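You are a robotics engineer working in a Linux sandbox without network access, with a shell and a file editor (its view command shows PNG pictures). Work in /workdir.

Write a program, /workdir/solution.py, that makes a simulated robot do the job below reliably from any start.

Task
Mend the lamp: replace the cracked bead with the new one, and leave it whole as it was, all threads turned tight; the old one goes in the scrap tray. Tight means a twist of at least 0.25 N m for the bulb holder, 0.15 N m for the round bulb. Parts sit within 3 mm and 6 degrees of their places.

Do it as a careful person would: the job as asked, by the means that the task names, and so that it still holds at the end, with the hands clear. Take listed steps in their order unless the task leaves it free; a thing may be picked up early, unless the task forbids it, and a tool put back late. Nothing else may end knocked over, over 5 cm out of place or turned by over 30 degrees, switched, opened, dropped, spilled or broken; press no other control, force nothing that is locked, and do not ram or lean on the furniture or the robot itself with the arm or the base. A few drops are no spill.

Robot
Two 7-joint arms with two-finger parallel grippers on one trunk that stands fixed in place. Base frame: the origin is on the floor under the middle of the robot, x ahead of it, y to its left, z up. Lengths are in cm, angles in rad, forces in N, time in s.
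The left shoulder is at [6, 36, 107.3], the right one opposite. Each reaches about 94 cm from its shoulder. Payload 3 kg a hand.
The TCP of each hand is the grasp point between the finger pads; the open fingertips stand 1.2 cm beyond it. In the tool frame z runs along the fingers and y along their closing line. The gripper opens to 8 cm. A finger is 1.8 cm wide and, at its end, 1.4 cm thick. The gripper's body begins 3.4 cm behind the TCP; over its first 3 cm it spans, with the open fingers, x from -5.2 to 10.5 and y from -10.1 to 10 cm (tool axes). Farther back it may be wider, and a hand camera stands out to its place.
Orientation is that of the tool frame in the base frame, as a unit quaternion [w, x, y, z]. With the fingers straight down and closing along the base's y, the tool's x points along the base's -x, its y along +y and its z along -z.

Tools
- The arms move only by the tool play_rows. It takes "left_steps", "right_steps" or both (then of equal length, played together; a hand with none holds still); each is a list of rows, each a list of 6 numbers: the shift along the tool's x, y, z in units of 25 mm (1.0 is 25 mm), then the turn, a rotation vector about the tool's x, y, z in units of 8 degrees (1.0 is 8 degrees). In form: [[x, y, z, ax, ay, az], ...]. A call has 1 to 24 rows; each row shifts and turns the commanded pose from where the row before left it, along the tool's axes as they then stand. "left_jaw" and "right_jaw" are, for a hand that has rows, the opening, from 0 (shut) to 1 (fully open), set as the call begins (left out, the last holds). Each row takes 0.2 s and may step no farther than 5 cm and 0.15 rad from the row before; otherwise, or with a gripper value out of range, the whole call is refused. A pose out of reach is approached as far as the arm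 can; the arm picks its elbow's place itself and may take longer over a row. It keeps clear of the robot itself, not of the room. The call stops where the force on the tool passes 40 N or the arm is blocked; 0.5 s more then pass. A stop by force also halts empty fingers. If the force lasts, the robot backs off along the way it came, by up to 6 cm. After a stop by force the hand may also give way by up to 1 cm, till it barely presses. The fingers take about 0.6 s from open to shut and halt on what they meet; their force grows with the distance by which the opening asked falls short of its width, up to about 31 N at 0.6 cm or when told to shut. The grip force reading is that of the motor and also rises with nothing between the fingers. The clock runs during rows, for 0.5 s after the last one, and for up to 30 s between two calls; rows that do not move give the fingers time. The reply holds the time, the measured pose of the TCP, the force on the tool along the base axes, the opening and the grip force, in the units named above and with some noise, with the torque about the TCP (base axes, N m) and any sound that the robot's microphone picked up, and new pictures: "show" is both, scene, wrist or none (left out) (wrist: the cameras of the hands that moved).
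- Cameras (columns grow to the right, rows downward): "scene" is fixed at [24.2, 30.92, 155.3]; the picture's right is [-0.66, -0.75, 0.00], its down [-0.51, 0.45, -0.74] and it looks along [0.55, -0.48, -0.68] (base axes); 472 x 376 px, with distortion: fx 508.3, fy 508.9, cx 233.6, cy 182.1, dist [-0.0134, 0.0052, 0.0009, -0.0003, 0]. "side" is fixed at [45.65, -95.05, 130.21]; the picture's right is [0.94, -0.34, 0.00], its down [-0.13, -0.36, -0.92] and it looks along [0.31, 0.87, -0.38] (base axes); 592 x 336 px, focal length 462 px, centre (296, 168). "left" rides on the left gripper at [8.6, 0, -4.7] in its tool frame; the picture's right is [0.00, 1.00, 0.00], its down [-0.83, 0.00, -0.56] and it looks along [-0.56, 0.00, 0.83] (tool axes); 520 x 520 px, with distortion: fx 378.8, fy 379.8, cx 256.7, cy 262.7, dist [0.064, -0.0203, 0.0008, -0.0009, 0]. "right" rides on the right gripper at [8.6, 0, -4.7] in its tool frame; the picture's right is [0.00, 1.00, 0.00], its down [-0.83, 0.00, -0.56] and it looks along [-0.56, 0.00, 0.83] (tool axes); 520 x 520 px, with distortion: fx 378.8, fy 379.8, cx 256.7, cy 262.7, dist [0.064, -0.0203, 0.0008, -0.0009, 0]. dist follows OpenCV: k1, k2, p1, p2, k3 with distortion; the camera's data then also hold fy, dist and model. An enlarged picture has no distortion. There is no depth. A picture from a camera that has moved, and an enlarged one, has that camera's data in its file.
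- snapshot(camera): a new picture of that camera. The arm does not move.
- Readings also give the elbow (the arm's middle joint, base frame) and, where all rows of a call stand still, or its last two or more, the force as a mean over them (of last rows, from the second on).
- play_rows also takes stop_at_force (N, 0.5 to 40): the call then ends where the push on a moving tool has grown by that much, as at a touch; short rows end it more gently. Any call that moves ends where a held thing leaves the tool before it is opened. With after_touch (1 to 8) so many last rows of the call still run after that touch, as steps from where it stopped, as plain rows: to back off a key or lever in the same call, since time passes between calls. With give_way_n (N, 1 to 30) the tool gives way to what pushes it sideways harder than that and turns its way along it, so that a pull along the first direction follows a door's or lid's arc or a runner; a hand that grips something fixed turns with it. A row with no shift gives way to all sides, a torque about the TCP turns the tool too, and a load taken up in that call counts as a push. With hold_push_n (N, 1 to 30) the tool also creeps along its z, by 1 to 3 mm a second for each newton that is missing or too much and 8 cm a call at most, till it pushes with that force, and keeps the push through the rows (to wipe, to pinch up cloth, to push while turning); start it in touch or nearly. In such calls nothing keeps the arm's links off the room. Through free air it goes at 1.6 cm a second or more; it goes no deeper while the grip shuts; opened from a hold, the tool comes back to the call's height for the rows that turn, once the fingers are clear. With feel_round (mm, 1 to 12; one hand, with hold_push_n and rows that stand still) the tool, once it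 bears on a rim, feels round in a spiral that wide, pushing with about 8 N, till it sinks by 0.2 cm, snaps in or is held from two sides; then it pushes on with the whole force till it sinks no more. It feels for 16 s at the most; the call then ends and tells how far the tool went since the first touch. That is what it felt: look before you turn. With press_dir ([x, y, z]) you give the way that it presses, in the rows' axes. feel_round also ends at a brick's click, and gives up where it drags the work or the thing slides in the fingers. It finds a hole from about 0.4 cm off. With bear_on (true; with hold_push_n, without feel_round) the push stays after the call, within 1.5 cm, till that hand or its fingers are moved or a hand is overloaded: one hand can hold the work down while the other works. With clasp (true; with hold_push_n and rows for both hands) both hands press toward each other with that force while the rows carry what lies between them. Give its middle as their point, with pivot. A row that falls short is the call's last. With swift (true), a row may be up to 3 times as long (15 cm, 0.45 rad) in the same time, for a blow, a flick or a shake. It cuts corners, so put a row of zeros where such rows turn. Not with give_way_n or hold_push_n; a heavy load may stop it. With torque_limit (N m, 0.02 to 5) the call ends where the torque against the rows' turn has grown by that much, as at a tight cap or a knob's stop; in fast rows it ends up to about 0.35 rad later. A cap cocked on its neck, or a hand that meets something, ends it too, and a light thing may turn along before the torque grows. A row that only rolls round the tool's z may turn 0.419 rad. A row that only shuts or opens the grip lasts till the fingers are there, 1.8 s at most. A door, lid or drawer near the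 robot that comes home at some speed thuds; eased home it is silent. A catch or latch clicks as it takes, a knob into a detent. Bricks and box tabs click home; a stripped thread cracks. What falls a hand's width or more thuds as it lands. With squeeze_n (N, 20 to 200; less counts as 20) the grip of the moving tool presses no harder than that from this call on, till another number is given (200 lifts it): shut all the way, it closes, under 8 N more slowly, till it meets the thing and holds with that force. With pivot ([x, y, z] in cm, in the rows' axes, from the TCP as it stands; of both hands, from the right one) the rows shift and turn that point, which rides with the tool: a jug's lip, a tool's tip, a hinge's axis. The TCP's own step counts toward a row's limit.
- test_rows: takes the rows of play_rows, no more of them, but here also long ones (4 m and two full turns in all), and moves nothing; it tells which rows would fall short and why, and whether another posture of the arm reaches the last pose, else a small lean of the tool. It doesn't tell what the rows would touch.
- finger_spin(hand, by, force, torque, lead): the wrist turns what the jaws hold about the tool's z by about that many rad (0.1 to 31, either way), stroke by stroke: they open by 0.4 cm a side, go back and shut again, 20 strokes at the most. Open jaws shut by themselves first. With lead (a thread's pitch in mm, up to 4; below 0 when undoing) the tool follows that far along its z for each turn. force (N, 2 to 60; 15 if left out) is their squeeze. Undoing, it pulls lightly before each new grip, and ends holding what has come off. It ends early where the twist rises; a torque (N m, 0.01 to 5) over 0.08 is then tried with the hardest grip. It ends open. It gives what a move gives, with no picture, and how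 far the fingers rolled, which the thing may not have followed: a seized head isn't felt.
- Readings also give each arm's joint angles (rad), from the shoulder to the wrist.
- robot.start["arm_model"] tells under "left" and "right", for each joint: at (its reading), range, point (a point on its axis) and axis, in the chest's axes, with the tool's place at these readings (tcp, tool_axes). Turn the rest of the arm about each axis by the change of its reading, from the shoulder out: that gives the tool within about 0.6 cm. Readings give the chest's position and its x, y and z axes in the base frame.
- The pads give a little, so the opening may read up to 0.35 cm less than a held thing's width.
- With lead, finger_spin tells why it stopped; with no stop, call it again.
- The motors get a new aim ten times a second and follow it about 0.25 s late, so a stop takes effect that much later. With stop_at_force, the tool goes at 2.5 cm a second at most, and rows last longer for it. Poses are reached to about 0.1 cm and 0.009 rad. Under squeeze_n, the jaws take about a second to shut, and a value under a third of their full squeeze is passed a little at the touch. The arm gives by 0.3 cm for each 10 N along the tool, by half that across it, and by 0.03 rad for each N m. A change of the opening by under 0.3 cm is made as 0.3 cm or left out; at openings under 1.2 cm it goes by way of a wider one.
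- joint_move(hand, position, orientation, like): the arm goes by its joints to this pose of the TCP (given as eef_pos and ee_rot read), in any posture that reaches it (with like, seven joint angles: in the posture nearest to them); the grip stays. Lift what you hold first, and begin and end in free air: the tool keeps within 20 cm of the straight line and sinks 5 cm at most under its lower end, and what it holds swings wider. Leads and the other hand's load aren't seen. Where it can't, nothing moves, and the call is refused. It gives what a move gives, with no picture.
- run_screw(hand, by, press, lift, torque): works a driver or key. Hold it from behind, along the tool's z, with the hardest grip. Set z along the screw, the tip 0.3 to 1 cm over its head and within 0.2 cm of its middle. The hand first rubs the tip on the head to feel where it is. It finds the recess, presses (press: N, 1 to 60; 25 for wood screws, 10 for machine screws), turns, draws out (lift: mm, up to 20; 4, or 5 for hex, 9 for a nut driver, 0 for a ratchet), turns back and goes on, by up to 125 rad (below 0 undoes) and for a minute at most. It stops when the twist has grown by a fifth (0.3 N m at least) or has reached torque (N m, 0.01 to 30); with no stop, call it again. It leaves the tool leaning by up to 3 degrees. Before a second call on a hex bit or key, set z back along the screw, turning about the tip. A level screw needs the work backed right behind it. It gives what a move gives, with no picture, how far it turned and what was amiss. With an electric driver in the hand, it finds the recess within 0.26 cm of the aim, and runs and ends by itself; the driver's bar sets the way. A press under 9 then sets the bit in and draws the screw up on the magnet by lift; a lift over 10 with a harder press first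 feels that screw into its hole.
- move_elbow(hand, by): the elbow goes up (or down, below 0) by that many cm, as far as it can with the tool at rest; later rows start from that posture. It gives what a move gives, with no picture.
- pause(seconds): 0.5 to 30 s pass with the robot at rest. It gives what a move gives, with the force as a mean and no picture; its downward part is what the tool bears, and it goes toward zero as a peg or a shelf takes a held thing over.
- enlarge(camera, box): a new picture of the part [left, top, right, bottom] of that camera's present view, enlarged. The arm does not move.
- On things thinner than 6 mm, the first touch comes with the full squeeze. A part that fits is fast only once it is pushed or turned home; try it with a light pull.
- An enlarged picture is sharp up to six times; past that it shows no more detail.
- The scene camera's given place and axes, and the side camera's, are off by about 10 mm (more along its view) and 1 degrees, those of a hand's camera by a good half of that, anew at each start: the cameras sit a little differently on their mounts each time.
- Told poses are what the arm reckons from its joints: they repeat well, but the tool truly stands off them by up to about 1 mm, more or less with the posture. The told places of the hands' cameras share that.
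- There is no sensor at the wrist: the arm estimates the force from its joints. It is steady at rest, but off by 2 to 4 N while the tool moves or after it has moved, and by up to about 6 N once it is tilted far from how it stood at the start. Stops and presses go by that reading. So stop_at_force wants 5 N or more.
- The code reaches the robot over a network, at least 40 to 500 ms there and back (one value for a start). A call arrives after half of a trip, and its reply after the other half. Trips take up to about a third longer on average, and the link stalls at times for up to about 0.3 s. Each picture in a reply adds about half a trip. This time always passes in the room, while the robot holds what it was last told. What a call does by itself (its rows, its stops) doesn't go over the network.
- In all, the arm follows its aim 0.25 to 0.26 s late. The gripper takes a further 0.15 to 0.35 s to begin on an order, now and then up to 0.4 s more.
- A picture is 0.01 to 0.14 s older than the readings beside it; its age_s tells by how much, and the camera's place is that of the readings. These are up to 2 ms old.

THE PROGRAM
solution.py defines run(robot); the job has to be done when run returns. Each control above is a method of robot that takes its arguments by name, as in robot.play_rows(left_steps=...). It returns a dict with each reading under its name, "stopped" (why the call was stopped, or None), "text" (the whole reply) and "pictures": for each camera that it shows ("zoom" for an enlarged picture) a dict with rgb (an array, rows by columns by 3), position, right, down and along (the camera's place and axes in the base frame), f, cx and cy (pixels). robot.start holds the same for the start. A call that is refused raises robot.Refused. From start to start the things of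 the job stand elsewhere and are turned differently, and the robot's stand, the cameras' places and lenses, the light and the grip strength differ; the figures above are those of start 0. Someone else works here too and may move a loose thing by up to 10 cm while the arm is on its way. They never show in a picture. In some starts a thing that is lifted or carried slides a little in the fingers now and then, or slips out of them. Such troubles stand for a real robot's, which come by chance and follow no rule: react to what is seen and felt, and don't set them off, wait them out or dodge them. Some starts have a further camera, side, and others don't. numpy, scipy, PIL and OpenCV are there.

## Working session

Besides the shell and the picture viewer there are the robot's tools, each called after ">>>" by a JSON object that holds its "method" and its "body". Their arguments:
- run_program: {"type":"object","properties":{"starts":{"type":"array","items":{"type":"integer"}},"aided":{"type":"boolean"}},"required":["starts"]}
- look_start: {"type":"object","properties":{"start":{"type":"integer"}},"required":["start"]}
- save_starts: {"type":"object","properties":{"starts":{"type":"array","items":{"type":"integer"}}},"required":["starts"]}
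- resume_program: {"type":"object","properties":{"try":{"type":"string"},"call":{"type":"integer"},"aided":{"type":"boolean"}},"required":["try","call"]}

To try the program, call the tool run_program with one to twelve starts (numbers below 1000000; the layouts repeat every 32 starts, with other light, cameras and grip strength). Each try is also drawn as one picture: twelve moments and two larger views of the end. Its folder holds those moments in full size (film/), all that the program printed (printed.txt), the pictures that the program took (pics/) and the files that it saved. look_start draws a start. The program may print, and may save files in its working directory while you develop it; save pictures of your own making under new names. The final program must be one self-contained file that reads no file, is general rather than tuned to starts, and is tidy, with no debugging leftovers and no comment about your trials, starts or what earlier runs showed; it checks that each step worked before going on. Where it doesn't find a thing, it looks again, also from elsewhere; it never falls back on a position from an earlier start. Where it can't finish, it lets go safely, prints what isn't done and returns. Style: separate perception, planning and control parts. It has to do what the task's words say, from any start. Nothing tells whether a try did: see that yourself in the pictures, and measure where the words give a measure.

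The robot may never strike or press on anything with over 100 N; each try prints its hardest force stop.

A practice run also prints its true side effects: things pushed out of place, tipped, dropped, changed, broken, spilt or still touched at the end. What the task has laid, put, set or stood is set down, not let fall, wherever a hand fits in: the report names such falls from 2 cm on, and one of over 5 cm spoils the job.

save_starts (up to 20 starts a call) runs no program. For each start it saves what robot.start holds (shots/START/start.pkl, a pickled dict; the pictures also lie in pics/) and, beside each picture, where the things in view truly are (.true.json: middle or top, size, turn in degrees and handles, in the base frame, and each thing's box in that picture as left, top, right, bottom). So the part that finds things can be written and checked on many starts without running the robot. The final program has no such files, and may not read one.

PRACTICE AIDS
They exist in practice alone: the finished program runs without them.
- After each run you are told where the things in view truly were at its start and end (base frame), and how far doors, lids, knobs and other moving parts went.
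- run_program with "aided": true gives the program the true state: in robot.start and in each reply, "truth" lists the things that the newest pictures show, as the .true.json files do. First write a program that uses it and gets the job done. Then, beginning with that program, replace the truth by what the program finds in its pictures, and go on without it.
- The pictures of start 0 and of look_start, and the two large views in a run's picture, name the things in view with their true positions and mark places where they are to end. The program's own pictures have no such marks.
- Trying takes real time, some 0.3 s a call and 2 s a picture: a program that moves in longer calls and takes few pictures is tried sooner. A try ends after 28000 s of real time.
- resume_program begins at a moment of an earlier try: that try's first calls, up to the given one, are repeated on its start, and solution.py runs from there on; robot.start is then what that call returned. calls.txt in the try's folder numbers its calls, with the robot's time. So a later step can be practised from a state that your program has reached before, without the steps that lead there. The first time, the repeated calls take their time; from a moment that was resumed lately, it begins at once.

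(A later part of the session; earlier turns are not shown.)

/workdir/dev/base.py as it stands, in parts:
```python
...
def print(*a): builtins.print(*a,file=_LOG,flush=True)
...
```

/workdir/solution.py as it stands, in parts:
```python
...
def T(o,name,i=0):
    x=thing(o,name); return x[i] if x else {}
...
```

```bash
cd /workdir; df -h /workdir | tail -1; mkdir -p src; cat > src/00_head.py <<'E'
"""Mend the bead lamp.

The right hand unscrews the lamp's top (holder, shade and bulb in one piece) and sets it aside
with the collar and the ring, swaps the cracked bead for the new one, builds the lamp up again
and turns it tight. The left hand helps where a bead or the tray is beyond the right one's reach.

Lengths are in cm, in the base frame unless said otherwise. A tool pose is the 6-vector
(x, y, z, lean x, lean y, spin): the hand points down, is spun about the vertical and then leant
by a level rotation vector.
"""
from dataclasses import dataclass, field

import cv2
import numpy as np
from scipy import ndimage
from scipy.optimize import least_squares
from scipy.spatial.transform import Rotation


# ======================================================================================
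# The lamp, and shared geometry
# ======================================================================================

@dataclass(frozen=True)
class Part:
    """A round part. Heights count from its underside."""
    name: str
    height: float
    radius: float
    width: float = 0.0      # between the fingers
    grip: float = 0.0       # height of the TCP when it is taken from above


NEW_BEAD = Part('new bead', 3.4, 2.3, 4.6, 3.15)
OLD_BEAD = Part('cracked bead', 3.4, 2.3, 4.6, 3.3)
RING = Part('ring', 1.0, 1.4, 2.8, 1.4)
COLLAR = Part('collar', 1.2, 1.2, 2.4, 1.4)
TOP = Part('lamp top', 8.8, 4.6, 4.5, 6.6)
BASE = Part('lamp base', 13.1, 6.3)
TRAY = Part('scrap tray', 2.2, 5.6)

BASE_SEAT = 6.6             # where the bead sits on the base
TRAY_FLOOR = 0.4
PITCH = 0.1                 # of the holder's thread
UP = np.array([0.0, 0.0, 1.0])
FINGERS_DOWN = np.diag([-1.0, 1.0, -1.0])


class Trouble(Exception):
    """A step did not work, and the job can't go on."""


class Slipped(Exception):
    """The part is no longer held as it was taken."""


def unit(v):
    return v / np.linalg.norm(v, axis=-1, keepdims=True)


def axes_of(pose):
    """The tool's axes, as columns, at one pose or many."""
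    pose = np.asarray(pose, float)
    lean = Rotation.from_rotvec(pose[..., 3:6] * [1, 1, 0])
    spin = Rotation.from_rotvec(pose[..., 3:6] * UP)
    return (lean * spin).as_matrix() @ FINGERS_DOWN


def pose_of(position, axes, spin_near=0.0):
    """The pose with these axes whose spin is nearest to the given one."""
    hinge = np.cross(-UP, axes[:, 2])
    sine = np.linalg.norm(hinge)
    lean = hinge * np.arctan2(sine, -axes[2, 2]) / max(sine, 1e-12)
    level = Rotation.from_rotvec(-lean).as_matrix() @ axes @ FINGERS_DOWN
    spin = np.arctan2(level[1, 0], level[0, 0])
    spin += 2 * np.pi * round((spin_near - spin) / (2 * np.pi))
    return np.r_[position, lean[:2], spin]


def shifted(pose, by):
    """The pose (or poses), moved by a vector."""
    pose = np.array(pose, float)
    pose[..., :3] += by
    return pose


def at_height(pose, z):
    pose = np.array(pose, float)
    pose[..., 2] = z
    return pose


def backed_off(pose, distance):
    """The pose, drawn back along the fingers."""
    return shifted(pose, -distance * axes_of(pose)[..., 2])


@dataclass
class Scene:
    """What is known of the table and of the things on it."""
    table: float = 0.0
    front: float = 0.0                                  # x of the table's near edge
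    left: float = 0.0                                   # y of its left edge
    clutter: object = None
    places: dict = field(default_factory=dict)          # part: middle of its underside
    stack: list = field(default_factory=list)           # loose parts on the rod, lowest first

    def seat(self, part=None):
        """Where this part sits on the rod, or where the next one will."""
        below = self.stack[:self.stack.index(part)] if part in self.stack else self.stack
        return self.places[BASE] + UP * (BASE_SEAT + sum(p.height for p in below))

    def place(self, part):
        return self.seat(part) if part in self.stack else self.places[part]

    def lamp_top(self):
        return max(self.table + BASE.height, self.seat()[2])


E
cat > src/20_planning.py <<'E'
# ======================================================================================
# Planning
# ======================================================================================

APPROACH = 5.0              # the hand looks and lines up this far short of a grip
STRETCHED = 0.467           # the elbow's angle when the arm is straight
AMPLE = 2.5                 # clearance beyond which more is no better
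LEAST = 0.6                 # clearance under which a move is not made

# Balls (x, y, z, radius in the tool frame) that fill the hand, its camera and the last link.
HAND = np.array([(0, y, -5.6, 2.2) for y in range(-8, 9, 2)]
                + [(0, y, -9.4, 3.2) for y in (-7, -3.5, 0, 3.5, 7)]
                + [(-3.4, 0, -6.5, 1.8), (9, 0, -5.5, 2.1), (6, 0, -8, 1.4)]
                + [(0, 0, z, 4.6) for z in (-13, -16.5, -20.7, -24.5)])


def finger_balls(opening):
    y = opening / 2
    one = [(x, y + out, 1.2, 0) for x in (-0.9, 0.9) for out in (0, 1.4)]
    one += [(0, y + 1.0, -0.6, 1.1), (0, y + 1.3, -2.3, 1.3)]
    return np.vstack([one, np.array(one) * [1, -1, 1, 1]])


class Kinematics:
    """Foretells an arm's posture along many paths at once."""

    def __init__(self, readings, side):
        model = readings['arm_model'][side]
        chest = np.array(readings['chest axes']).T
        self.rest = np.array(model['at'])
        self.limits = np.array(model['range'])
        self.points = np.array(model['point']) @ chest.T + readings['chest position']
        self.axes = unit(np.array(model['axis']) @ chest.T)
        self.tcp = chest @ model['tcp'] + readings['chest position']
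        self.tool = chest @ np.array(model['tool_axes']).T
        self.shoulder = self.points[0]
        self.outward = np.sign(self.shoulder[1])
        self.to_elbow = np.sign(self.axes[4] @ (self.points[3] - self.points[4]))
        self.to_inside = -self.outward * np.sign(self.axes[5, 1])

    def forward(self, joints):
        """TCP, tool axes, and each joint's point and axis, for rows of joint angles."""
        turn = np.tile(np.eye(3), (len(joints), 1, 1))
        offset = np.zeros((len(joints), 3))
        points, axes = [], []
        for point, axis, angle in zip(self.points, self.axes, (joints - self.rest).T):
            points.append(turn @ point + offset)
            axes.append(turn @ axis)
            turn = turn @ Rotation.from_rotvec(np.outer(angle, axis)).as_matrix()
            offset = points[-1] - turn @ point
        return turn @ self.tcp + offset, turn @ self.tool, np.stack(points, 1), np.stack(axes, 1)

    def follow(self, joints, poses):
        """The joint angles that reach the poses with the least motion, and the cm that remain."""
        wanted = axes_of(poses)
        for _ in range(3):
            tcp, tool, points, axes = self.forward(joints)
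            error = np.c_[(poses[:, :3] - tcp) / 100, np.cross(tool, wanted, axis=1).sum(2) / 2]
            columns = np.concatenate([np.cross(axes, tcp[:, None] - points) / 100, axes], 2)
            gram = columns.transpose(0, 2, 1) @ columns + 2e-5 * np.eye(6)
            step = (columns @ np.linalg.solve(gram, error[..., None]))[..., 0]
            joints = joints + np.clip(step, -0.3, 0.3)
        return joints, 100 * np.linalg.norm(error[:, :3], axis=1)

    def balls(self, joints, fingers):
        """Centres and radii of balls that fill the fingers, the hand and the forearm."""
        tcp, tool, points, axes = self.forward(joints)
        local = np.vstack([fingers, HAND, (0, 6 * self.outward, -12.8, 3.2)])
        centres = tcp[:, None] + local[:, :3] @ tool.transpose(0, 2, 1)
        wrist, back, inward = points[:, 5], self.to_elbow * axes[:, 4], self.to_inside * axes[:, 5]
        arm = [((wrist + tcp - 20.7 * tool[..., 2]) / 2, 5.5), (wrist, 5.5), (wrist + 5 * inward, 5.5)]
        arm += [(wrist + k * back + 8.5 * inward, 4.6) for k in (0, 6, 12, 18)]
        arm += [(wrist + k * back, 6.0) for k in (22, 28, 34, 40)]
        return (np.concatenate([centres, np.stack([c for c, _ in arm], 1)], 1),
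                np.r_[local[:, 3], [r for _, r in arm]])


class Planner:
    """Chooses poses and places so that the arms reach them and touch nothing on the way."""

    def __init__(self, scene):
        self.scene = scene

    def travel_height(self, held=None):
        return self.scene.lamp_top() + max(6.0, held.grip + 2.8 if held else 0.0)

    def route(self, start, goal, held=None):
        """Up, across, and down to just short of the goal (or goals)."""
        near = backed_off(goal, APPROACH)
        height = np.maximum(self.travel_height(held), near[..., 2])
        return [at_height(start, max(start[2], self.travel_height(held))), at_height(near, height), near]

    def columns(self, without):
        """The known things as upright cylinders: x, y, radius, top."""
        scene, found = self.scene, []
        for part, (x, y, z) in scene.places.items():
            if part in without or part in scene.stack:
                continue
            if part is BASE:
                found += [(x, y, BASE.radius, z + 2.2), (x, y, 2.3, z + BASE_SEAT + 3.4), (x, y, 1.4, z + BASE.height)]
                if TOP in scene.stack:
                    found += self.top_columns(*scene.seat(TOP))
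            elif part is TOP:
                found += self.top_columns(x, y, z)
            else:
                found.append((x, y, part.radius, z + part.height))
        return np.array(found).reshape(-1, 4)

    @staticmethod
    def top_columns(x, y, z):
        return [(x, y, TOP.radius, z + 4.1), (x, y, TOP.width / 2, z + TOP.height)]

    def distance(self, points, without=()):
        """From points to the nearest thing on or beside the table."""
        scene = self.scene
        x, y, z = np.moveaxis(points, -1, 0)
        nearest = scene.clutter.distance(points)
        for cx, cy, radius, top in self.columns(without):
            aside = np.maximum(np.hypot(x - cx, y - cy) - radius, 0)
            nearest = np.minimum(nearest, np.hypot(aside, np.maximum(z - top, 0)))
        # A drying rack stands against the table's left edge and leans out over its front part.
        rack_front = scene.front + 28 - (z - scene.table) / 3
        return np.minimum(nearest, np.hypot(np.maximum(rack_front - x, 0), np.maximum(scene.left + 2 - y, 0)))

    def margins(self, arm, goals, opening, held=None, without=()):
        """For each goal, the least clearance or spare reach on the way there."""
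        model, fingers = arm.model, finger_balls(opening)
        corners = [np.broadcast_to(p, goals.shape) for p in [arm.pose, *self.route(arm.pose, goals, held), goals]]
        joints = np.tile(arm.joints, (len(goals), 1))
        margin = np.full(len(goals), AMPLE)
        for leg, steps in enumerate((3, 14, 4, 3)):
            for share in np.arange(1, steps + 1) / steps:
                joints, short = model.follow(joints, corners[leg] + share * (corners[leg + 1] - corners[leg]))
                if leg == 0:
                    continue
                centres, radii = model.balls(joints, fingers)
                above = centres[..., 2] - radii - self.scene.table
                to_limit = np.minimum(joints - model.limits[:, 0], model.limits[:, 1] - joints).min(1)
                margin = np.min([margin,
                                 (self.distance(centres, without) - radii).min(1),
                                 above[:, len(fingers):].min(1) + 0.7,
                                 above[:, :len(fingers)].min(1) * 15,
                                 (joints[:, 3] - STRETCHED - 0.15) * 9,
                                 (to_limit - 0.08) * 12,
                                 (0.3 - short) * 12], axis=0)
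        return margin

    def best(self, arm, goals, opening, held=None, without=(), cost=0.0):
        """The best of the goals and its margin; plain poses are preferred."""
        margin = self.margins(arm, goals, opening, held, without)
        effort = 0.06 * np.abs(goals[:, 5] - arm.pose[5]) + 0.08 * np.abs(goals[:, 5] - arm.heading(goals))
        effort += 0.6 * np.hypot(goals[:, 3], goals[:, 4])
        choice = np.argmax(margin - effort - cost)
        return goals[choice], margin[choice]

    @staticmethod
    def spins(arm, point, step):
        """All spins about the one that has the hand's camera toward the shoulder."""
        return arm.heading(point) - arm.model.outward * np.arange(-3.4, 1.9, step) * -1

    def upright(self, arm, point):
        """Poses with the fingers straight down and the TCP at the point."""
        return np.array([[*point, 0, 0, spin] for spin in self.spins(arm, point, 0.2)])

    def leaning(self, arm, point, beyond):
        """Poses that lean away from the shoulder, with the point so far beyond the TCP."""
        tilt, way, spin = (g.ravel() for g in np.meshgrid(
            np.radians(np.arange(8, 57, 6)), arm.heading(point) + np.radians(np.arange(-48, 49, 12)),
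            self.spins(arm, point, 0.26)))
        poses = np.c_[np.tile(point, (len(tilt), 1)), tilt * np.sin(way), -tilt * np.cos(way), spin]
        return shifted(poses, -beyond * axes_of(poses)[..., 2])

    def free_spots(self, part, arms):
        """Free places on the table that these arms reach easily, the handiest first."""
        scene = self.scene
        lamp = scene.places[BASE]
        x, y = (g.ravel() for g in np.meshgrid(np.arange(scene.front + 6, scene.front + 34, 1.5),
                                               np.arange(lamp[1] - 36, scene.left - 6, 1.5)))
        spots = np.c_[x, y, np.full(len(x), scene.table)]
        room = self.distance(spots + UP, (part,)) - part.radius
        headroom = self.distance(spots + UP * (part.grip + 4.5), (part,))
        reach = np.max([np.linalg.norm((spots - arm.model.shoulder)[:, :2], axis=1) for arm in arms], axis=0)
        cost = (0.12 * np.linalg.norm(spots - lamp, axis=1) + 0.5 * np.maximum(5 - room, 0)
                + 0.5 * np.maximum(11 - headroom, 0) + 0.3 * np.maximum(scene.front + 11 - x, 0)
                + 0.3 * np.maximum(y - scene.left + 13, 0) + 0.3 * np.maximum(reach - 70, 0))
        if len(arms) == 1:
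            cost += 0.25 * np.maximum(y - lamp[1] + 13, 0)
        usable = (room > 2.5) & (reach < 78)
        return spots[usable][np.argsort(cost[usable])]


E
sed -i 's/return arm.heading(point) - arm.model.outward \* np.arange(-3.4, 1.9, step) \* -1/return arm.heading(point) + arm.model.outward * np.arange(-3.4, 1.9, step)/' src/20_planning.py
python - <<'E'
import pickle
st=pickle.load(open('/workdir/shots/0/start.pkl','rb'))
print([k for k in st]); print(st['chest axes'],st['chest position'])
import glob
print({str(pickle.load(open(f,'rb'))['chest position']) for f in glob.glob('/workdir/shots/*/start.pkl')})
E
```

```text
/dev/vda        252G  1.7G   80G   3% /
['stopped', 'text', 'time', 'left_eef_pos', 'left_ee_rot', 'left_wrist_force', 'left_moment', 'left_width', 'left_grip_force', 'left_joint angles', 'left_elbow', 'right_eef_pos', 'right_ee_rot', 'right_wrist_force', 'right_moment', 'right_width', 'right_grip_force', 'right_joint angles', 'right_elbow', 'chest position', 'chest axes', 'pictures', 'arm_model']
[[1.0, 0.0, 0.0], [0.0, 1.0, 0.0], [0.0, 0.0, 1.0]] [0.0, 0.0, 107.31]
{'[-0.0, -0.0, 107.29]', '[0.0, 0.0, 107.32]', '[-0.01, -0.01, 107.32]', '[0.0, 0.0, 107.31]', '[0.01, 0.02, 107.28]', '[-0.0, -0.02, 107.32]', '[-0.01, -0.01, 107.28]', '[-0.0, 0.01, 107.3]', '[0.0, 0.02, 107.3]', '[-0.0, -0.01, 107.31]', '[0.01, 0.01, 107.3]', '[-0.01, -0.0, 107.29]', '[-0.02, -0.0, 107.32]', '[-0.03, -0.0, 107.3]', '[-0.0, -0.02, 107.29]', '[0.01, 0.0, 107.29]', '[0.0, -0.0, 107.3]', '[-0.02, -0.0, 107.29]', '[-0.0, -0.01, 107.29]', '[0.0, 0.0, 107.28]', '[0.0, 0.0, 107.3]', '[-0.01, 0.02, 107.3]', '[0.0, -0.0, 107.29]', '[0.02, -0.01, 107.3]', '[-0.01, 0.01, 107.28]', '[0.0, 0.01, 107.29]'}
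```

```bash
cd /workdir; cat > src/30_control.py <<'E'
# ======================================================================================
# Control
# ======================================================================================

MAX_ROWS = 24


class Arm:
    """One arm: its readings, the pose it was last told, and its basic moves."""

    def __init__(self, robot, side):
        self.robot, self.side = robot, side
        self.model = Kinematics(robot.start, side)
        self.read(robot.start)
        self.aim = self.pose.copy()
        self.held = None

    def heading(self, point):
        way = np.asarray(point)[..., :2] - self.model.shoulder[:2]
        return np.arctan2(way[..., 1], way[..., 0])

    def read(self, reply):
        def reading(name):
            return np.array(reply[f'{self.side}_{name}'], float)

        self.joints, self.width = reading('joint angles'), float(reading('width'))
        self.force = reading('mean force' if f'{self.side}_mean force' in reply else 'wrist_force')
        self.twist = reading('moment')[2]
        position, axes = reading('eef_pos'), Rotation.from_quat(np.roll(reading('ee_rot'), -1)).as_matrix()
        self.pose = pose_of(position, axes, self.heading(position) + self.model.outward * self.joints[6])

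    def play(self, poses, opening=None, **options):
        """Go through the poses, one to a row. Returns why the call was stopped, if it was."""
        rows, last = [], self.aim
        for pose in poses:
            axes = axes_of(last)
            turn = Rotation.from_matrix(axes.T @ axes_of(pose)).as_rotvec()
            rows.append(np.round(np.r_[axes.T @ (pose - last)[:3] / 2.5, turn / np.radians(8)], 6).tolist())
            last = pose
        if opening is not None:
            options[f'{self.side}_jaw'] = float(np.clip(opening / 8, 0, 1))
        reply = self.robot.play_rows(**{f'{self.side}_steps': rows}, **options)
        self.read(reply)
        self.aim = np.array(self.pose if reply['stopped'] else last)
        if self.held and self.width < self.held.width - 0.9:
            raise Slipped(f'the {self.held.name} slipped out of the fingers')
        return reply['stopped']

    def move(self, *corners, opening=None):
        """Through free air, easing in and out at each corner."""
        calls, last = [[]], self.aim
        for corner in corners:
            change = corner - last
            rows = max(np.linalg.norm(change[:3]) / 2.8, (np.hypot(*change[3:5]) + abs(change[5])) / 0.09)
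            pieces = int(rows // (MAX_ROWS - 1)) + 1
            share = np.arange(1, int(rows / pieces) + 2) / (int(rows / pieces) + 1)
            for piece in range(pieces):
                if len(calls[-1]) + len(share) > MAX_ROWS:
                    calls.append([])
                calls[-1] += list(last + np.outer(piece + share ** 2 * (3 - 2 * share), change) / pieces)
            last = corner
        for poses in calls:
            stopped = self.play(poses, opening)
            if stopped:
                raise Trouble(f'the {self.side} arm was stopped on its way: {stopped}')
        if np.linalg.norm((self.pose - self.aim)[:3]) > 0.25:
            self.aim = self.pose.copy()

    def settle(self, goal, within=0.1):
        """Move to the goal and take out what error is left."""
        self.move(goal)
        for _ in range(2):
            error = (goal - self.pose)[:3]
            if np.linalg.norm(error) > within:
                self.play([shifted(self.aim, error)] * 2)

    def feel_toward(self, goal, step, force=6.0):
        """Go straight to the goal in short steps. True if something was met before it."""
        count = int(np.linalg.norm((goal - self.aim)[:3]) / step) + 1
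        poses = list(np.linspace(self.aim, goal, count + 1)[1:])
        for first in range(0, count, MAX_ROWS):
            if self.play(poses[first:first + MAX_ROWS], stop_at_force=force):
                return True
        return False

    def nudge(self, by):
        self.play([shifted(self.aim, by)] * 3)

    def set_opening(self, opening):
        self.play([self.aim], opening)

    def roll(self, angle, rise=0.0, **options):
        """Spin about the fingers' axis, anticlockwise seen from above."""
        goal = self.aim + [0, 0, rise, 0, 0, angle]
        return self.play(np.linspace(self.aim, goal, int(abs(angle) / 0.38) + 2)[1:], **options)

    def press(self, force, unloaded):
        """Bear down with this force, and with none sideways."""
        for _ in range(8):
            load = self.force - unloaded
            if abs(load[2] - force) < 0.15 * force + 1:
                return
            self.nudge([load[0] / 120, load[1] / 120, np.clip((load[2] - force) / 22, -0.4, 0.4)])


E
cat > src/40_job.py <<'E'
STROKE = np.radians(190)
TIGHT = 0.48                # N m on the holder: about twice what is asked, for the reading is rough


class Job:
    """The steps of the repair."""

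    def __init__(self, robot):
        self.right, self.left = Arm(robot, 'right'), Arm(robot, 'left')
        self.scene = Scene()
        self.eyes = Eyes(robot, self.scene)
        self.planner = Planner(self.scene)
        self.thread = 0.0       # how far the holder turned and was still on its thread
        self.carried = None     # the held part's underside, in the tool frame

    # ---- moving about

    def rest(self, arm):
        """Draw the hand up and back, off the table."""
        x, y, z = arm.model.shoulder
        home = np.array([x + 30, 0.7 * y if arm is self.left else 1.2 * y, z + 8, 0, 0, 0])
        height = max(arm.pose[2], self.planner.travel_height(arm.held) if self.scene.places else 0)
        arm.move(at_height(arm.aim, height), at_height(home, height), home)

    def travel(self, arm, goal, opening=None):
        """To just short of the goal."""
        arm.move(*self.planner.route(arm.aim, goal, arm.held), opening=opening)

    def choose(self, arm, point, beyond, opening, without, may_lean=False):
        """The best pose that has the point so far beyond the TCP, and its margin."""
        planner = self.planner
        found = planner.best(arm, planner.upright(arm, point + UP * beyond), opening, arm.held, without)
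        if may_lean and found[1] < 0.8 * AMPLE:
            leaning = planner.best(arm, planner.leaning(arm, point, beyond), opening, arm.held, without)
            found = max(found, leaning, key=lambda f: f[1])
        return found

    # ---- taking

    def plan_grip(self, arm, part):
        place = self.scene.place(part)
        if part in self.scene.stack:
            return self.choose(arm, place, part.grip, part.width + 1.6, (part, BASE))
        middle = place + UP * part.height / 2
        return self.choose(arm, middle, part.grip - part.height / 2, part.width + 1.4, (part,), part is NEW_BEAD)

    def reach_for(self, arm, part):
        """Bring the open fingers round the part."""
        for _ in range(4):
            planned = self.scene.place(part)
            goal, margin = self.plan_grip(arm, part)
            if margin < LEAST:
                raise Trouble(f'there is no room to take the {part.name}')
            self.travel(arm, goal, opening=part.width + 1.6)
            self.eyes.locate(arm, BASE if part in self.scene.stack else part)
            error = self.scene.place(part) - planned
            if np.linalg.norm(error) > 1.0:
                continue
            goal = shifted(goal, error)
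            arm.move(backed_off(goal, APPROACH))
            if not arm.feel_toward(goal, 0.45, 8):
                arm.settle(goal)
                return
            arm.move(backed_off(goal, APPROACH))
        raise Trouble(f'the fingers did not get round the {part.name}')

    def shut_on(self, arm, part):
        arm.set_opening(0)
        if abs(arm.width + 0.2 - part.width) > 0.45:
            raise Trouble(f'the fingers missed the {part.name}')

    def take(self, arm, part):
        scene = self.scene
        self.reach_for(arm, part)
        self.carried = axes_of(arm.pose).T @ (scene.place(part) - arm.pose[:3])
        if part is TOP and part in scene.stack:
            self.unscrew(arm)
        else:
            self.shut_on(arm, part)
        arm.held = part
        if part in scene.stack:
            scene.stack.remove(part)
            if arm.feel_toward(at_height(arm.aim, scene.lamp_top() + part.grip + 1.0), 0.4, 8):
                raise Trouble(f'the {part.name} sticks on the rod')
        else:
            del scene.places[part]
            arm.move(shifted(arm.aim, 1.5 * UP))
        self.check_hold(arm)

    def check_hold(self, arm):
        self.carried = self.eyes.in_hand(arm, arm.held, self.carried)

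    # ---- putting

    def tcp_for(self, pose, place):
        """The pose, moved so that the held part's underside is at the place."""
        pose = np.array(pose)
        pose[..., :3] = place - axes_of(pose) @ self.carried
        return pose

    def lower(self, arm, goal):
        """Lower the held part till it bears, at about the goal."""
        if arm.pose[2] > goal[2] + 1.0:
            arm.feel_toward(shifted(goal, 0.8 * UP), 0.4, 8)
        for _ in range(3):
            touched = arm.feel_toward(shifted(goal, -0.9 * UP), 0.1, 5)
            if not touched or arm.pose[2] < goal[2] + 0.3:
                break
        return arm.pose[2] - goal[2]

    def let_go(self, arm):
        part, arm.held = arm.held, None
        arm.set_opening(part.width + 1.4)
        arm.move(backed_off(arm.aim, APPROACH))

    def set_aside(self, arm, users):
        """Stand the held part on a free spot that the given arms reach."""
        part, planner = arm.held, self.planner
        choices = []
        for spot in planner.free_spots(part, users)[:40:4]:
            turn = planner.spins(arm, spot, 0.2) - arm.aim[5]
            lean = Rotation.from_rotvec(np.outer(turn, UP)).apply([*arm.aim[3:5], 0])
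            poses = np.c_[np.zeros((len(turn), 3)), lean[:, :2], arm.aim[5] + turn]
            choices.append((*planner.best(arm, self.tcp_for(poses, spot), part.width + 1.4, part), spot))
            if choices[-1][1] > 0.8 * AMPLE:
                break
        goal, margin, spot = max(choices, key=lambda c: c[1], default=(None, 0, None))
        if margin < LEAST:
            raise Trouble(f'there is no room to set the {part.name} down')
        self.travel(arm, goal)
        self.check_hold(arm)
        if self.lower(arm, self.tcp_for(goal, spot)) > 0.6:
            raise Trouble(f'something lies where the {part.name} was to stand')
        self.scene.places[part] = spot
        self.let_go(arm)
        self.eyes.locate(arm, part)

    def plan_discard(self, arm):
        """A pose that has the cracked bead on the tray's floor, a little toward the arm."""
        tray = self.scene.places[TRAY]
        toward = unit((arm.model.shoulder - tray) * [1, 1, 0])
        far = np.linalg.norm((tray - arm.model.shoulder)[:2]) > 82
        middle = tray + far * 1.0 * toward + UP * (TRAY_FLOOR + OLD_BEAD.radius)
        return self.choose(arm, middle, OLD_BEAD.grip - OLD_BEAD.height / 2, OLD_BEAD.width + 1.0, (TRAY, OLD_BEAD), True)

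    def discard(self, arm):
        for _ in range(4):
            planned = self.scene.places[TRAY]
            goal, margin = self.plan_discard(arm)
            if margin < LEAST:
                raise Trouble('the scrap tray is out of reach')
            self.travel(arm, goal)
            self.check_hold(arm)
            self.eyes.locate(arm, TRAY)
            error = self.scene.places[TRAY] - planned
            if np.linalg.norm(error) < 1.0:
                break
        goal = shifted(goal, error)
        arm.move(backed_off(goal, APPROACH), shifted(goal, 2.5 * UP))
        self.lower(arm, shifted(goal, -0.3 * UP))
        self.let_go(arm)

    def put_on_rod(self, arm):
        scene, part = self.scene, arm.held
        goal, margin = self.choose(arm, scene.seat(), part.grip, part.width + 1.4, (BASE,))
        if margin < LEAST:
            raise Trouble('there is no room over the lamp')
        arm.move(*self.planner.route(arm.aim, shifted(goal, 5 * UP), part)[:2])
        self.eyes.locate(arm, BASE)
        self.check_hold(arm)
        tip = scene.places[BASE] + UP * BASE.height
        arm.settle(self.tcp_for(goal, tip + 0.8 * UP))
        if part is TOP:
            arm.feel_toward(self.tcp_for(arm.aim, scene.seat()), 0.1, 5)
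        elif arm.feel_toward(shifted(arm.aim, -1.8 * UP), 0.1, 5):
            arm.play([arm.aim] * 3, hold_push_n=6, feel_round=5)
            if arm.pose[2] > self.tcp_for(goal, tip)[2] - 0.5:
                raise Trouble(f'the {part.name} did not find the rod')
        if part is TOP:
            self.screw_on(arm)
        elif self.lower(arm, at_height(arm.aim, self.tcp_for(goal, scene.seat())[2])) > 0.6:
            raise Trouble(f'the {part.name} did not go down to its seat')
        scene.stack.append(part)
        self.let_go(arm)

    # ---- the thread

    def regrip(self, arm, spin, height):
        """Open, turn the hand to this spin and take the bulb again."""
        arm.held = None
        arm.set_opening(TOP.width + 1.2)
        arm.roll(spin - arm.aim[5])
        goal = np.array([*self.scene.places[BASE][:2], height, 0, 0, spin])
        arm.settle(goal)
        unloaded = arm.force
        self.shut_on(arm, TOP)
        return unloaded

    def on_thread(self, arm, height):
        """Pull lightly: does the top stay down?"""
        before = arm.pose[2]
        arm.nudge(UP * (before + 0.45 - arm.aim[2]))
        return arm.pose[2] - before < 0.22

    def unscrew(self, arm):
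        start = arm.heading(arm.pose) - 0.85
        height = self.scene.seat(TOP)[2] + TOP.grip
        self.thread = 0.0
        for _ in range(16):
            unloaded = self.regrip(arm, start, height + self.thread * PITCH / (2 * np.pi))
            arm.press(6, unloaded)
            arm.roll(STROKE, STROKE * PITCH / (2 * np.pi))
            if not self.on_thread(arm, height):
                return
            arm.nudge(-0.4 * UP)
            self.thread += STROKE
        raise Trouble('the bulb holder does not come off')

    def screw_on(self, arm):
        start = arm.heading(arm.pose) - 0.85 + STROKE
        height, turned = arm.pose[2], 0.0
        while turned < self.thread - 0.5:
            unloaded = self.regrip(arm, start, height - turned * PITCH / (2 * np.pi))
            arm.press(6, unloaded)
            angle = min(STROKE, self.thread - 0.4 - turned)
            arm.roll(-angle, -angle * PITCH / (2 * np.pi))
            turned += angle
            arm.nudge(UP * (arm.pose[2] - arm.aim[2]))
        for _ in range(5):
            unloaded = self.regrip(arm, start, height - turned * PITCH / (2 * np.pi))
            arm.press(22, unloaded)
            twists = [arm.twist]
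            for _ in range(16):
                arm.roll(np.radians(-12))
                turned += np.radians(12)
                twists.append(arm.twist)
                if twists[-1] - np.median(twists[:max(1, len(twists) - 3)][-5:]) > TIGHT:
                    arm.nudge(UP * (arm.pose[2] - arm.aim[2]))
                    arm.held = TOP
                    return
            arm.nudge(UP * (arm.pose[2] - arm.aim[2]))
        raise Trouble('the bulb holder does not get tight')

    # ---- the whole job

    def run(self):
        right, left, scene = self.right, self.left, self.scene
        self.rest(left)
        self.eyes.survey(right)
        scene.stack = [OLD_BEAD, RING, COLLAR, TOP]
        for part in (TOP, COLLAR, RING):
            self.take(right, part)
            self.set_aside(right, [right])
        self.take(right, OLD_BEAD)
        margin = self.plan_discard(right)[1]
        if margin > 0.6 * AMPLE or margin >= self.plan_discard(left)[1]:
            self.discard(right)
        else:
            self.set_aside(right, [right, left])
            self.rest(right)
            self.take(left, OLD_BEAD)
            self.discard(left)
            self.rest(left)
        goal, margin = self.plan_grip(right, NEW_BEAD)
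        if margin < 0.6 * AMPLE and margin < self.plan_grip(left, NEW_BEAD)[1]:
            self.rest(right)
            self.take(left, NEW_BEAD)
            self.set_aside(left, [right, left])
            self.rest(left)
        elif np.hypot(*goal[3:5]) > 0.01:
            self.take(right, NEW_BEAD)
            self.set_aside(right, [right])
        for part in (NEW_BEAD, RING, COLLAR, TOP):
            self.take(right, part)
            self.put_on_rod(right)
        self.rest(right)


def run(robot):
    job = Job(robot)
    try:
        job.run()
    except (Trouble, Slipped) as trouble:
        print('Not done:', trouble)
E
cat > dev/aid_eyes.py <<'E'
TRUE_NAME={NEW_BEAD:'new bead',OLD_BEAD:'cracked bead',RING:'brass ring',COLLAR:'black collar',TOP:'bulb holder',BASE:'orange bead',TRAY:'scrap'}
class FakeClutter:
    def __init__(s,st): s.st=st
    def distance(s,P):
        x,y,z=np.moveaxis(P,-1,0); st=s.st
        d=np.hypot(np.maximum(st[0]+11.5-x,0),np.maximum(z-101,0))
        d=np.minimum(d,np.hypot(np.maximum(np.hypot(x-st[0],y-st[1])-2.2,0),np.maximum(z-77,0)))
        return np.minimum(d,np.hypot(np.hypot(np.maximum(st[0]-4-x,0),np.maximum(y-(st[1]-13),0)),np.maximum(z-84,0)))
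class Eyes:
    def __init__(s,robot,scene): s.robot,s.scene=robot,scene
    def snap(s,arm,label):
        DEV.label=label; return s.robot.snapshot(camera=arm.side)
    def true(s,part):
        t=DEV.truth.get(TRUE_NAME[part])
        if part is TRAY: return np.array([*t['top'][:2],74.])
        if part is BASE: return np.array([*t['centre'][:2],74.])
        return np.array(t['centre'])-UP*t['size'][2]/2
    def survey(s,arm):
        sc=s.scene; sc.table=74
        arm.move(np.array([52,-24,118,0,0,0.])); s.snap(arm,'overview')
        L=s.true(BASE)
        arm.move(np.array([L[0]-14,L[1]-2,112,0,0,0.])); s.snap(arm,'overview')
        h=arm.heading(L)
        for dx,dy,z,lx,ly,sp in [(-3,0,106,0,0,0),(0,0,100,0,0,-1.2),(0,0,101,0,0,0.4),(0,0,100,0,0,1.7),(0,0,102,0,0,3.0),(-4,-3,103,0,-.4,3.0),(-5,0,100,0,-0.45,0)]:
            arm.move(np.array([L[0]+dx,L[1]+dy,z,lx,ly,h+sp])); s.snap(arm,'calib')
        st=np.array(DEV.truth['bulb stand']['centre']); sc.front,sc.left=st[0]-28,st[1]+35; sc.clutter=FakeClutter(st)
        for p in(BASE,NEW_BEAD,TRAY): sc.places[p]=s.true(p)
    def locate(s,arm,part):
        s.snap(arm,'locate '+part.name); s.scene.places[part]=s.true(part)
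    def in_hand(s,arm,part,expected):
        s.snap(arm,'held '+part.name)
        t=DEV.truth[TRUE_NAME[part]]
        now=axes_of(arm.pose).T@(s.true(part)-arm.pose[:3])
        log('   IN HAND',part.name,now,'expected',expected,'tilt',t['tilt'])
        return now if np.linalg.norm(now-expected)>0.25 else expected
E
cat > dev/hooks.py <<'E'
import builtins as _b, json as _json, functools as _ft, traceback as _tb, time as _time
np.set_printoptions(precision=2,suppress=True,linewidth=200)
_LOG=open('log.txt','w'); _IDX=open('index.jsonl','w')
def log(*a): _b.print(*a,file=_LOG,flush=True)
class DEV:
    truth={}; label=''; n=0; t=0; last={}; moved={}
def _fmt(a):
    if isinstance(a,Part): return a.name
    if isinstance(a,Arm): return a.side
    if isinstance(a,np.ndarray): return str(a) if a.size<10 else f'<{a.shape}>'
    if isinstance(a,(float,np.floating)): return '%.2f'%a
    if isinstance(a,(list,tuple)): return '('+', '.join(_fmt(x) for x in a[:8])+')'
    return str(a)[:60]
def _truth(o):
    rings=[t for t in o.get('truth',[]) if t['name']=='brass ring' and not(abs(t['centre'][2]-80.1)<0.15 and 'orange bead' in DEV.truth and np.hypot(*(np.array(t['centre'])-DEV.truth['orange bead']['centre'])[:2])<1)]
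    for t in o.get('truth',[]):
        if t['name']=='brass ring' and (t not in rings or 'orange bead' not in DEV.truth): continue
        old=DEV.truth.get(t['name']); DEV.truth[t['name']]=t
class Spy:
    def __init__(s,r): s.r=r; s.start=r.start; s.Refused=r.Refused; _truth(r.start); _truth(r.start); DEV.last=r.start
    def __getattr__(s,name):
        f=getattr(s.r,name)
        def g(**k):
            o=f(**k); DEV.n+=1; _truth(o)
            if 'right_eef_pos' in o:
                DEV.last=o; DEV.t=o['time']; h='left' if 'left_steps' in k or k.get('hand')=='left' else 'right'
                ex=[l for l in o['text'].split('\n') if not l.startswith(('left','right','chest','time'))]
                now={t['name']:t for t in o.get('truth',[])}
                hb=''
                if 'bulb holder' in now and 'marble lamp foot' in now and now['bulb holder']['centre'][2]<89 and now['bulb holder']['centre'][2]>87 and 92<o['right_eef_pos'][2]<94.5:
                    hb=' foot %d hold %d z%.1f'%(now['marble lamp foot']['yaw'],(now['bulb holder']['yaw']-now['marble lamp foot']['yaw']+180)%360-180,now['bulb holder']['foot_top_z'][0])
                log(f"      [{DEV.n}] {DEV.t:.1f} {h[0]} n{len(k.get(h+'_steps',[]))}",' '.join(f'{a}={_fmt(b)}' for a,b in k.items() if 'steps' not in a),np.array(o[h+'_eef_pos']),'F',np.array(o.get(h+'_mean force',o[h+'_wrist_force'])).round(1),'M',o[h+'_moment'][2],'w',o[h+'_width'],'q4 %.2f q7 %.2f'%(o[h+'_joint angles'][3],o[h+'_joint angles'][6])+hb,*(e[:110] for e in ex))
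            for cam,p in (o.get('pictures') or {}).items():
                _IDX.write(_json.dumps(dict(n=DEV.n,label=DEV.label,cam=cam,truth=DEV.truth,read={a:b for a,b in DEV.last.items() if a.startswith(('left','right'))}))+'\n'); _IDX.flush()
            return o
        return g
def _trace(cls,*names):
    for n in names:
        if not hasattr(cls,n): continue
        def wrap(f,n=n):
            @_ft.wraps(f)
            def g(self,*a,**k):
                log(f'> {n}',*map(_fmt,a)); t=_time.process_time()
                try: r=f(self,*a,**k)
                except Exception as e: log(f'! {n}',type(e).__name__,e); raise
                if r is not None: log(f'< {n}',_fmt(r),'cpu %.1f'%(_time.process_time()-t))
                return r
            return g
        setattr(cls,n,wrap(getattr(cls,n)))
_trace(Job,*[n for n in vars(Job) if not n.startswith('_') and n not in('tcp_for','run','check_hold') and callable(vars(Job)[n]) and not isinstance(vars(Job)[n],staticmethod)])
_run=run
def run(robot):
    try: _run(Spy(robot))
    except Exception: log(_tb.format_exc()); _b.print(_tb.format_exc()[-600:])
E
cat > dev/build.sh <<'E'
#!/bin/bash
cd /workdir
case $1 in
 aid) cat src/00_head.py src/20_planning.py src/30_control.py dev/aid_eyes.py src/40_job.py dev/hooks.py > solution.py;;
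 dev) cat src/00_head.py src/10_perception.py src/20_planning.py src/30_control.py src/40_job.py dev/hooks.py dev/hooks2.py $2 > solution.py;;
 final) cat src/00_head.py src/10_perception.py src/20_planning.py src/30_control.py src/40_job.py > solution.py;;
esac
python -c "import ast;ast.parse(open('solution.py').read())" && wc -l solution.py
E
chmod +x dev/build.sh; dev/build.sh aid
cat > dev/kin2.py <<'E'
import pickle,time
exec(open('/workdir/src/00_head.py').read()); exec(open('/workdir/src/20_planning.py').read())
np.set_printoptions(precision=3,suppress=True,linewidth=200)
st=pickle.load(open('/workdir/shots/0/start.pkl','rb'))
k=Kinematics(st,'right'); q=np.array([st['right_joint angles']])
p=pose_of(st['right_eef_pos'],Rotation.from_quat(np.roll(st['right_ee_rot'],-1)).as_matrix())
for goal,real in [([70.6,-19.6,104,0,0,0],[0.131, 0.391, 0.138, 1.616, -0.059, 1.14, 0.286]),([70.6,-19.6,104,0,0,-0.564],[0.194, 0.386, 0.063, 1.623, -0.026, 1.133, 0.834]),([70.6,-19.6,92.8,0,0,-0.564],None),([70.6,-19.6,92.8,0,0,-0.564+3.316],[-0.269, 0.595, 0.602, 1.719, -0.401, 0.949, -2.258])]:
    goal=np.array(goal)
    for s in np.arange(1,15)/14: q,e=k.follow(q,(p+s*(goal-p))[None])
    p=goal; print(q,e,real)
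E
python dev/kin2.py
```

```text
788 solution.py
[[ 0.126  0.39   0.144  1.621 -0.06   1.135  0.285]] [0.] [0.131, 0.391, 0.138, 1.616, -0.059, 1.14, 0.286]
[[ 0.188  0.388  0.071  1.621 -0.03   1.134  0.83 ]] [0.] [0.194, 0.386, 0.063, 1.623, -0.026, 1.133, 0.834]
[[ 0.191  0.511  0.065  1.731 -0.041  0.902  0.837]] [0.] None
[[-0.284  0.605  0.622  1.716 -0.418  0.956 -2.253]] [0.] [-0.269, 0.595, 0.602, 1.719, -0.401, 0.949, -2.258]
```

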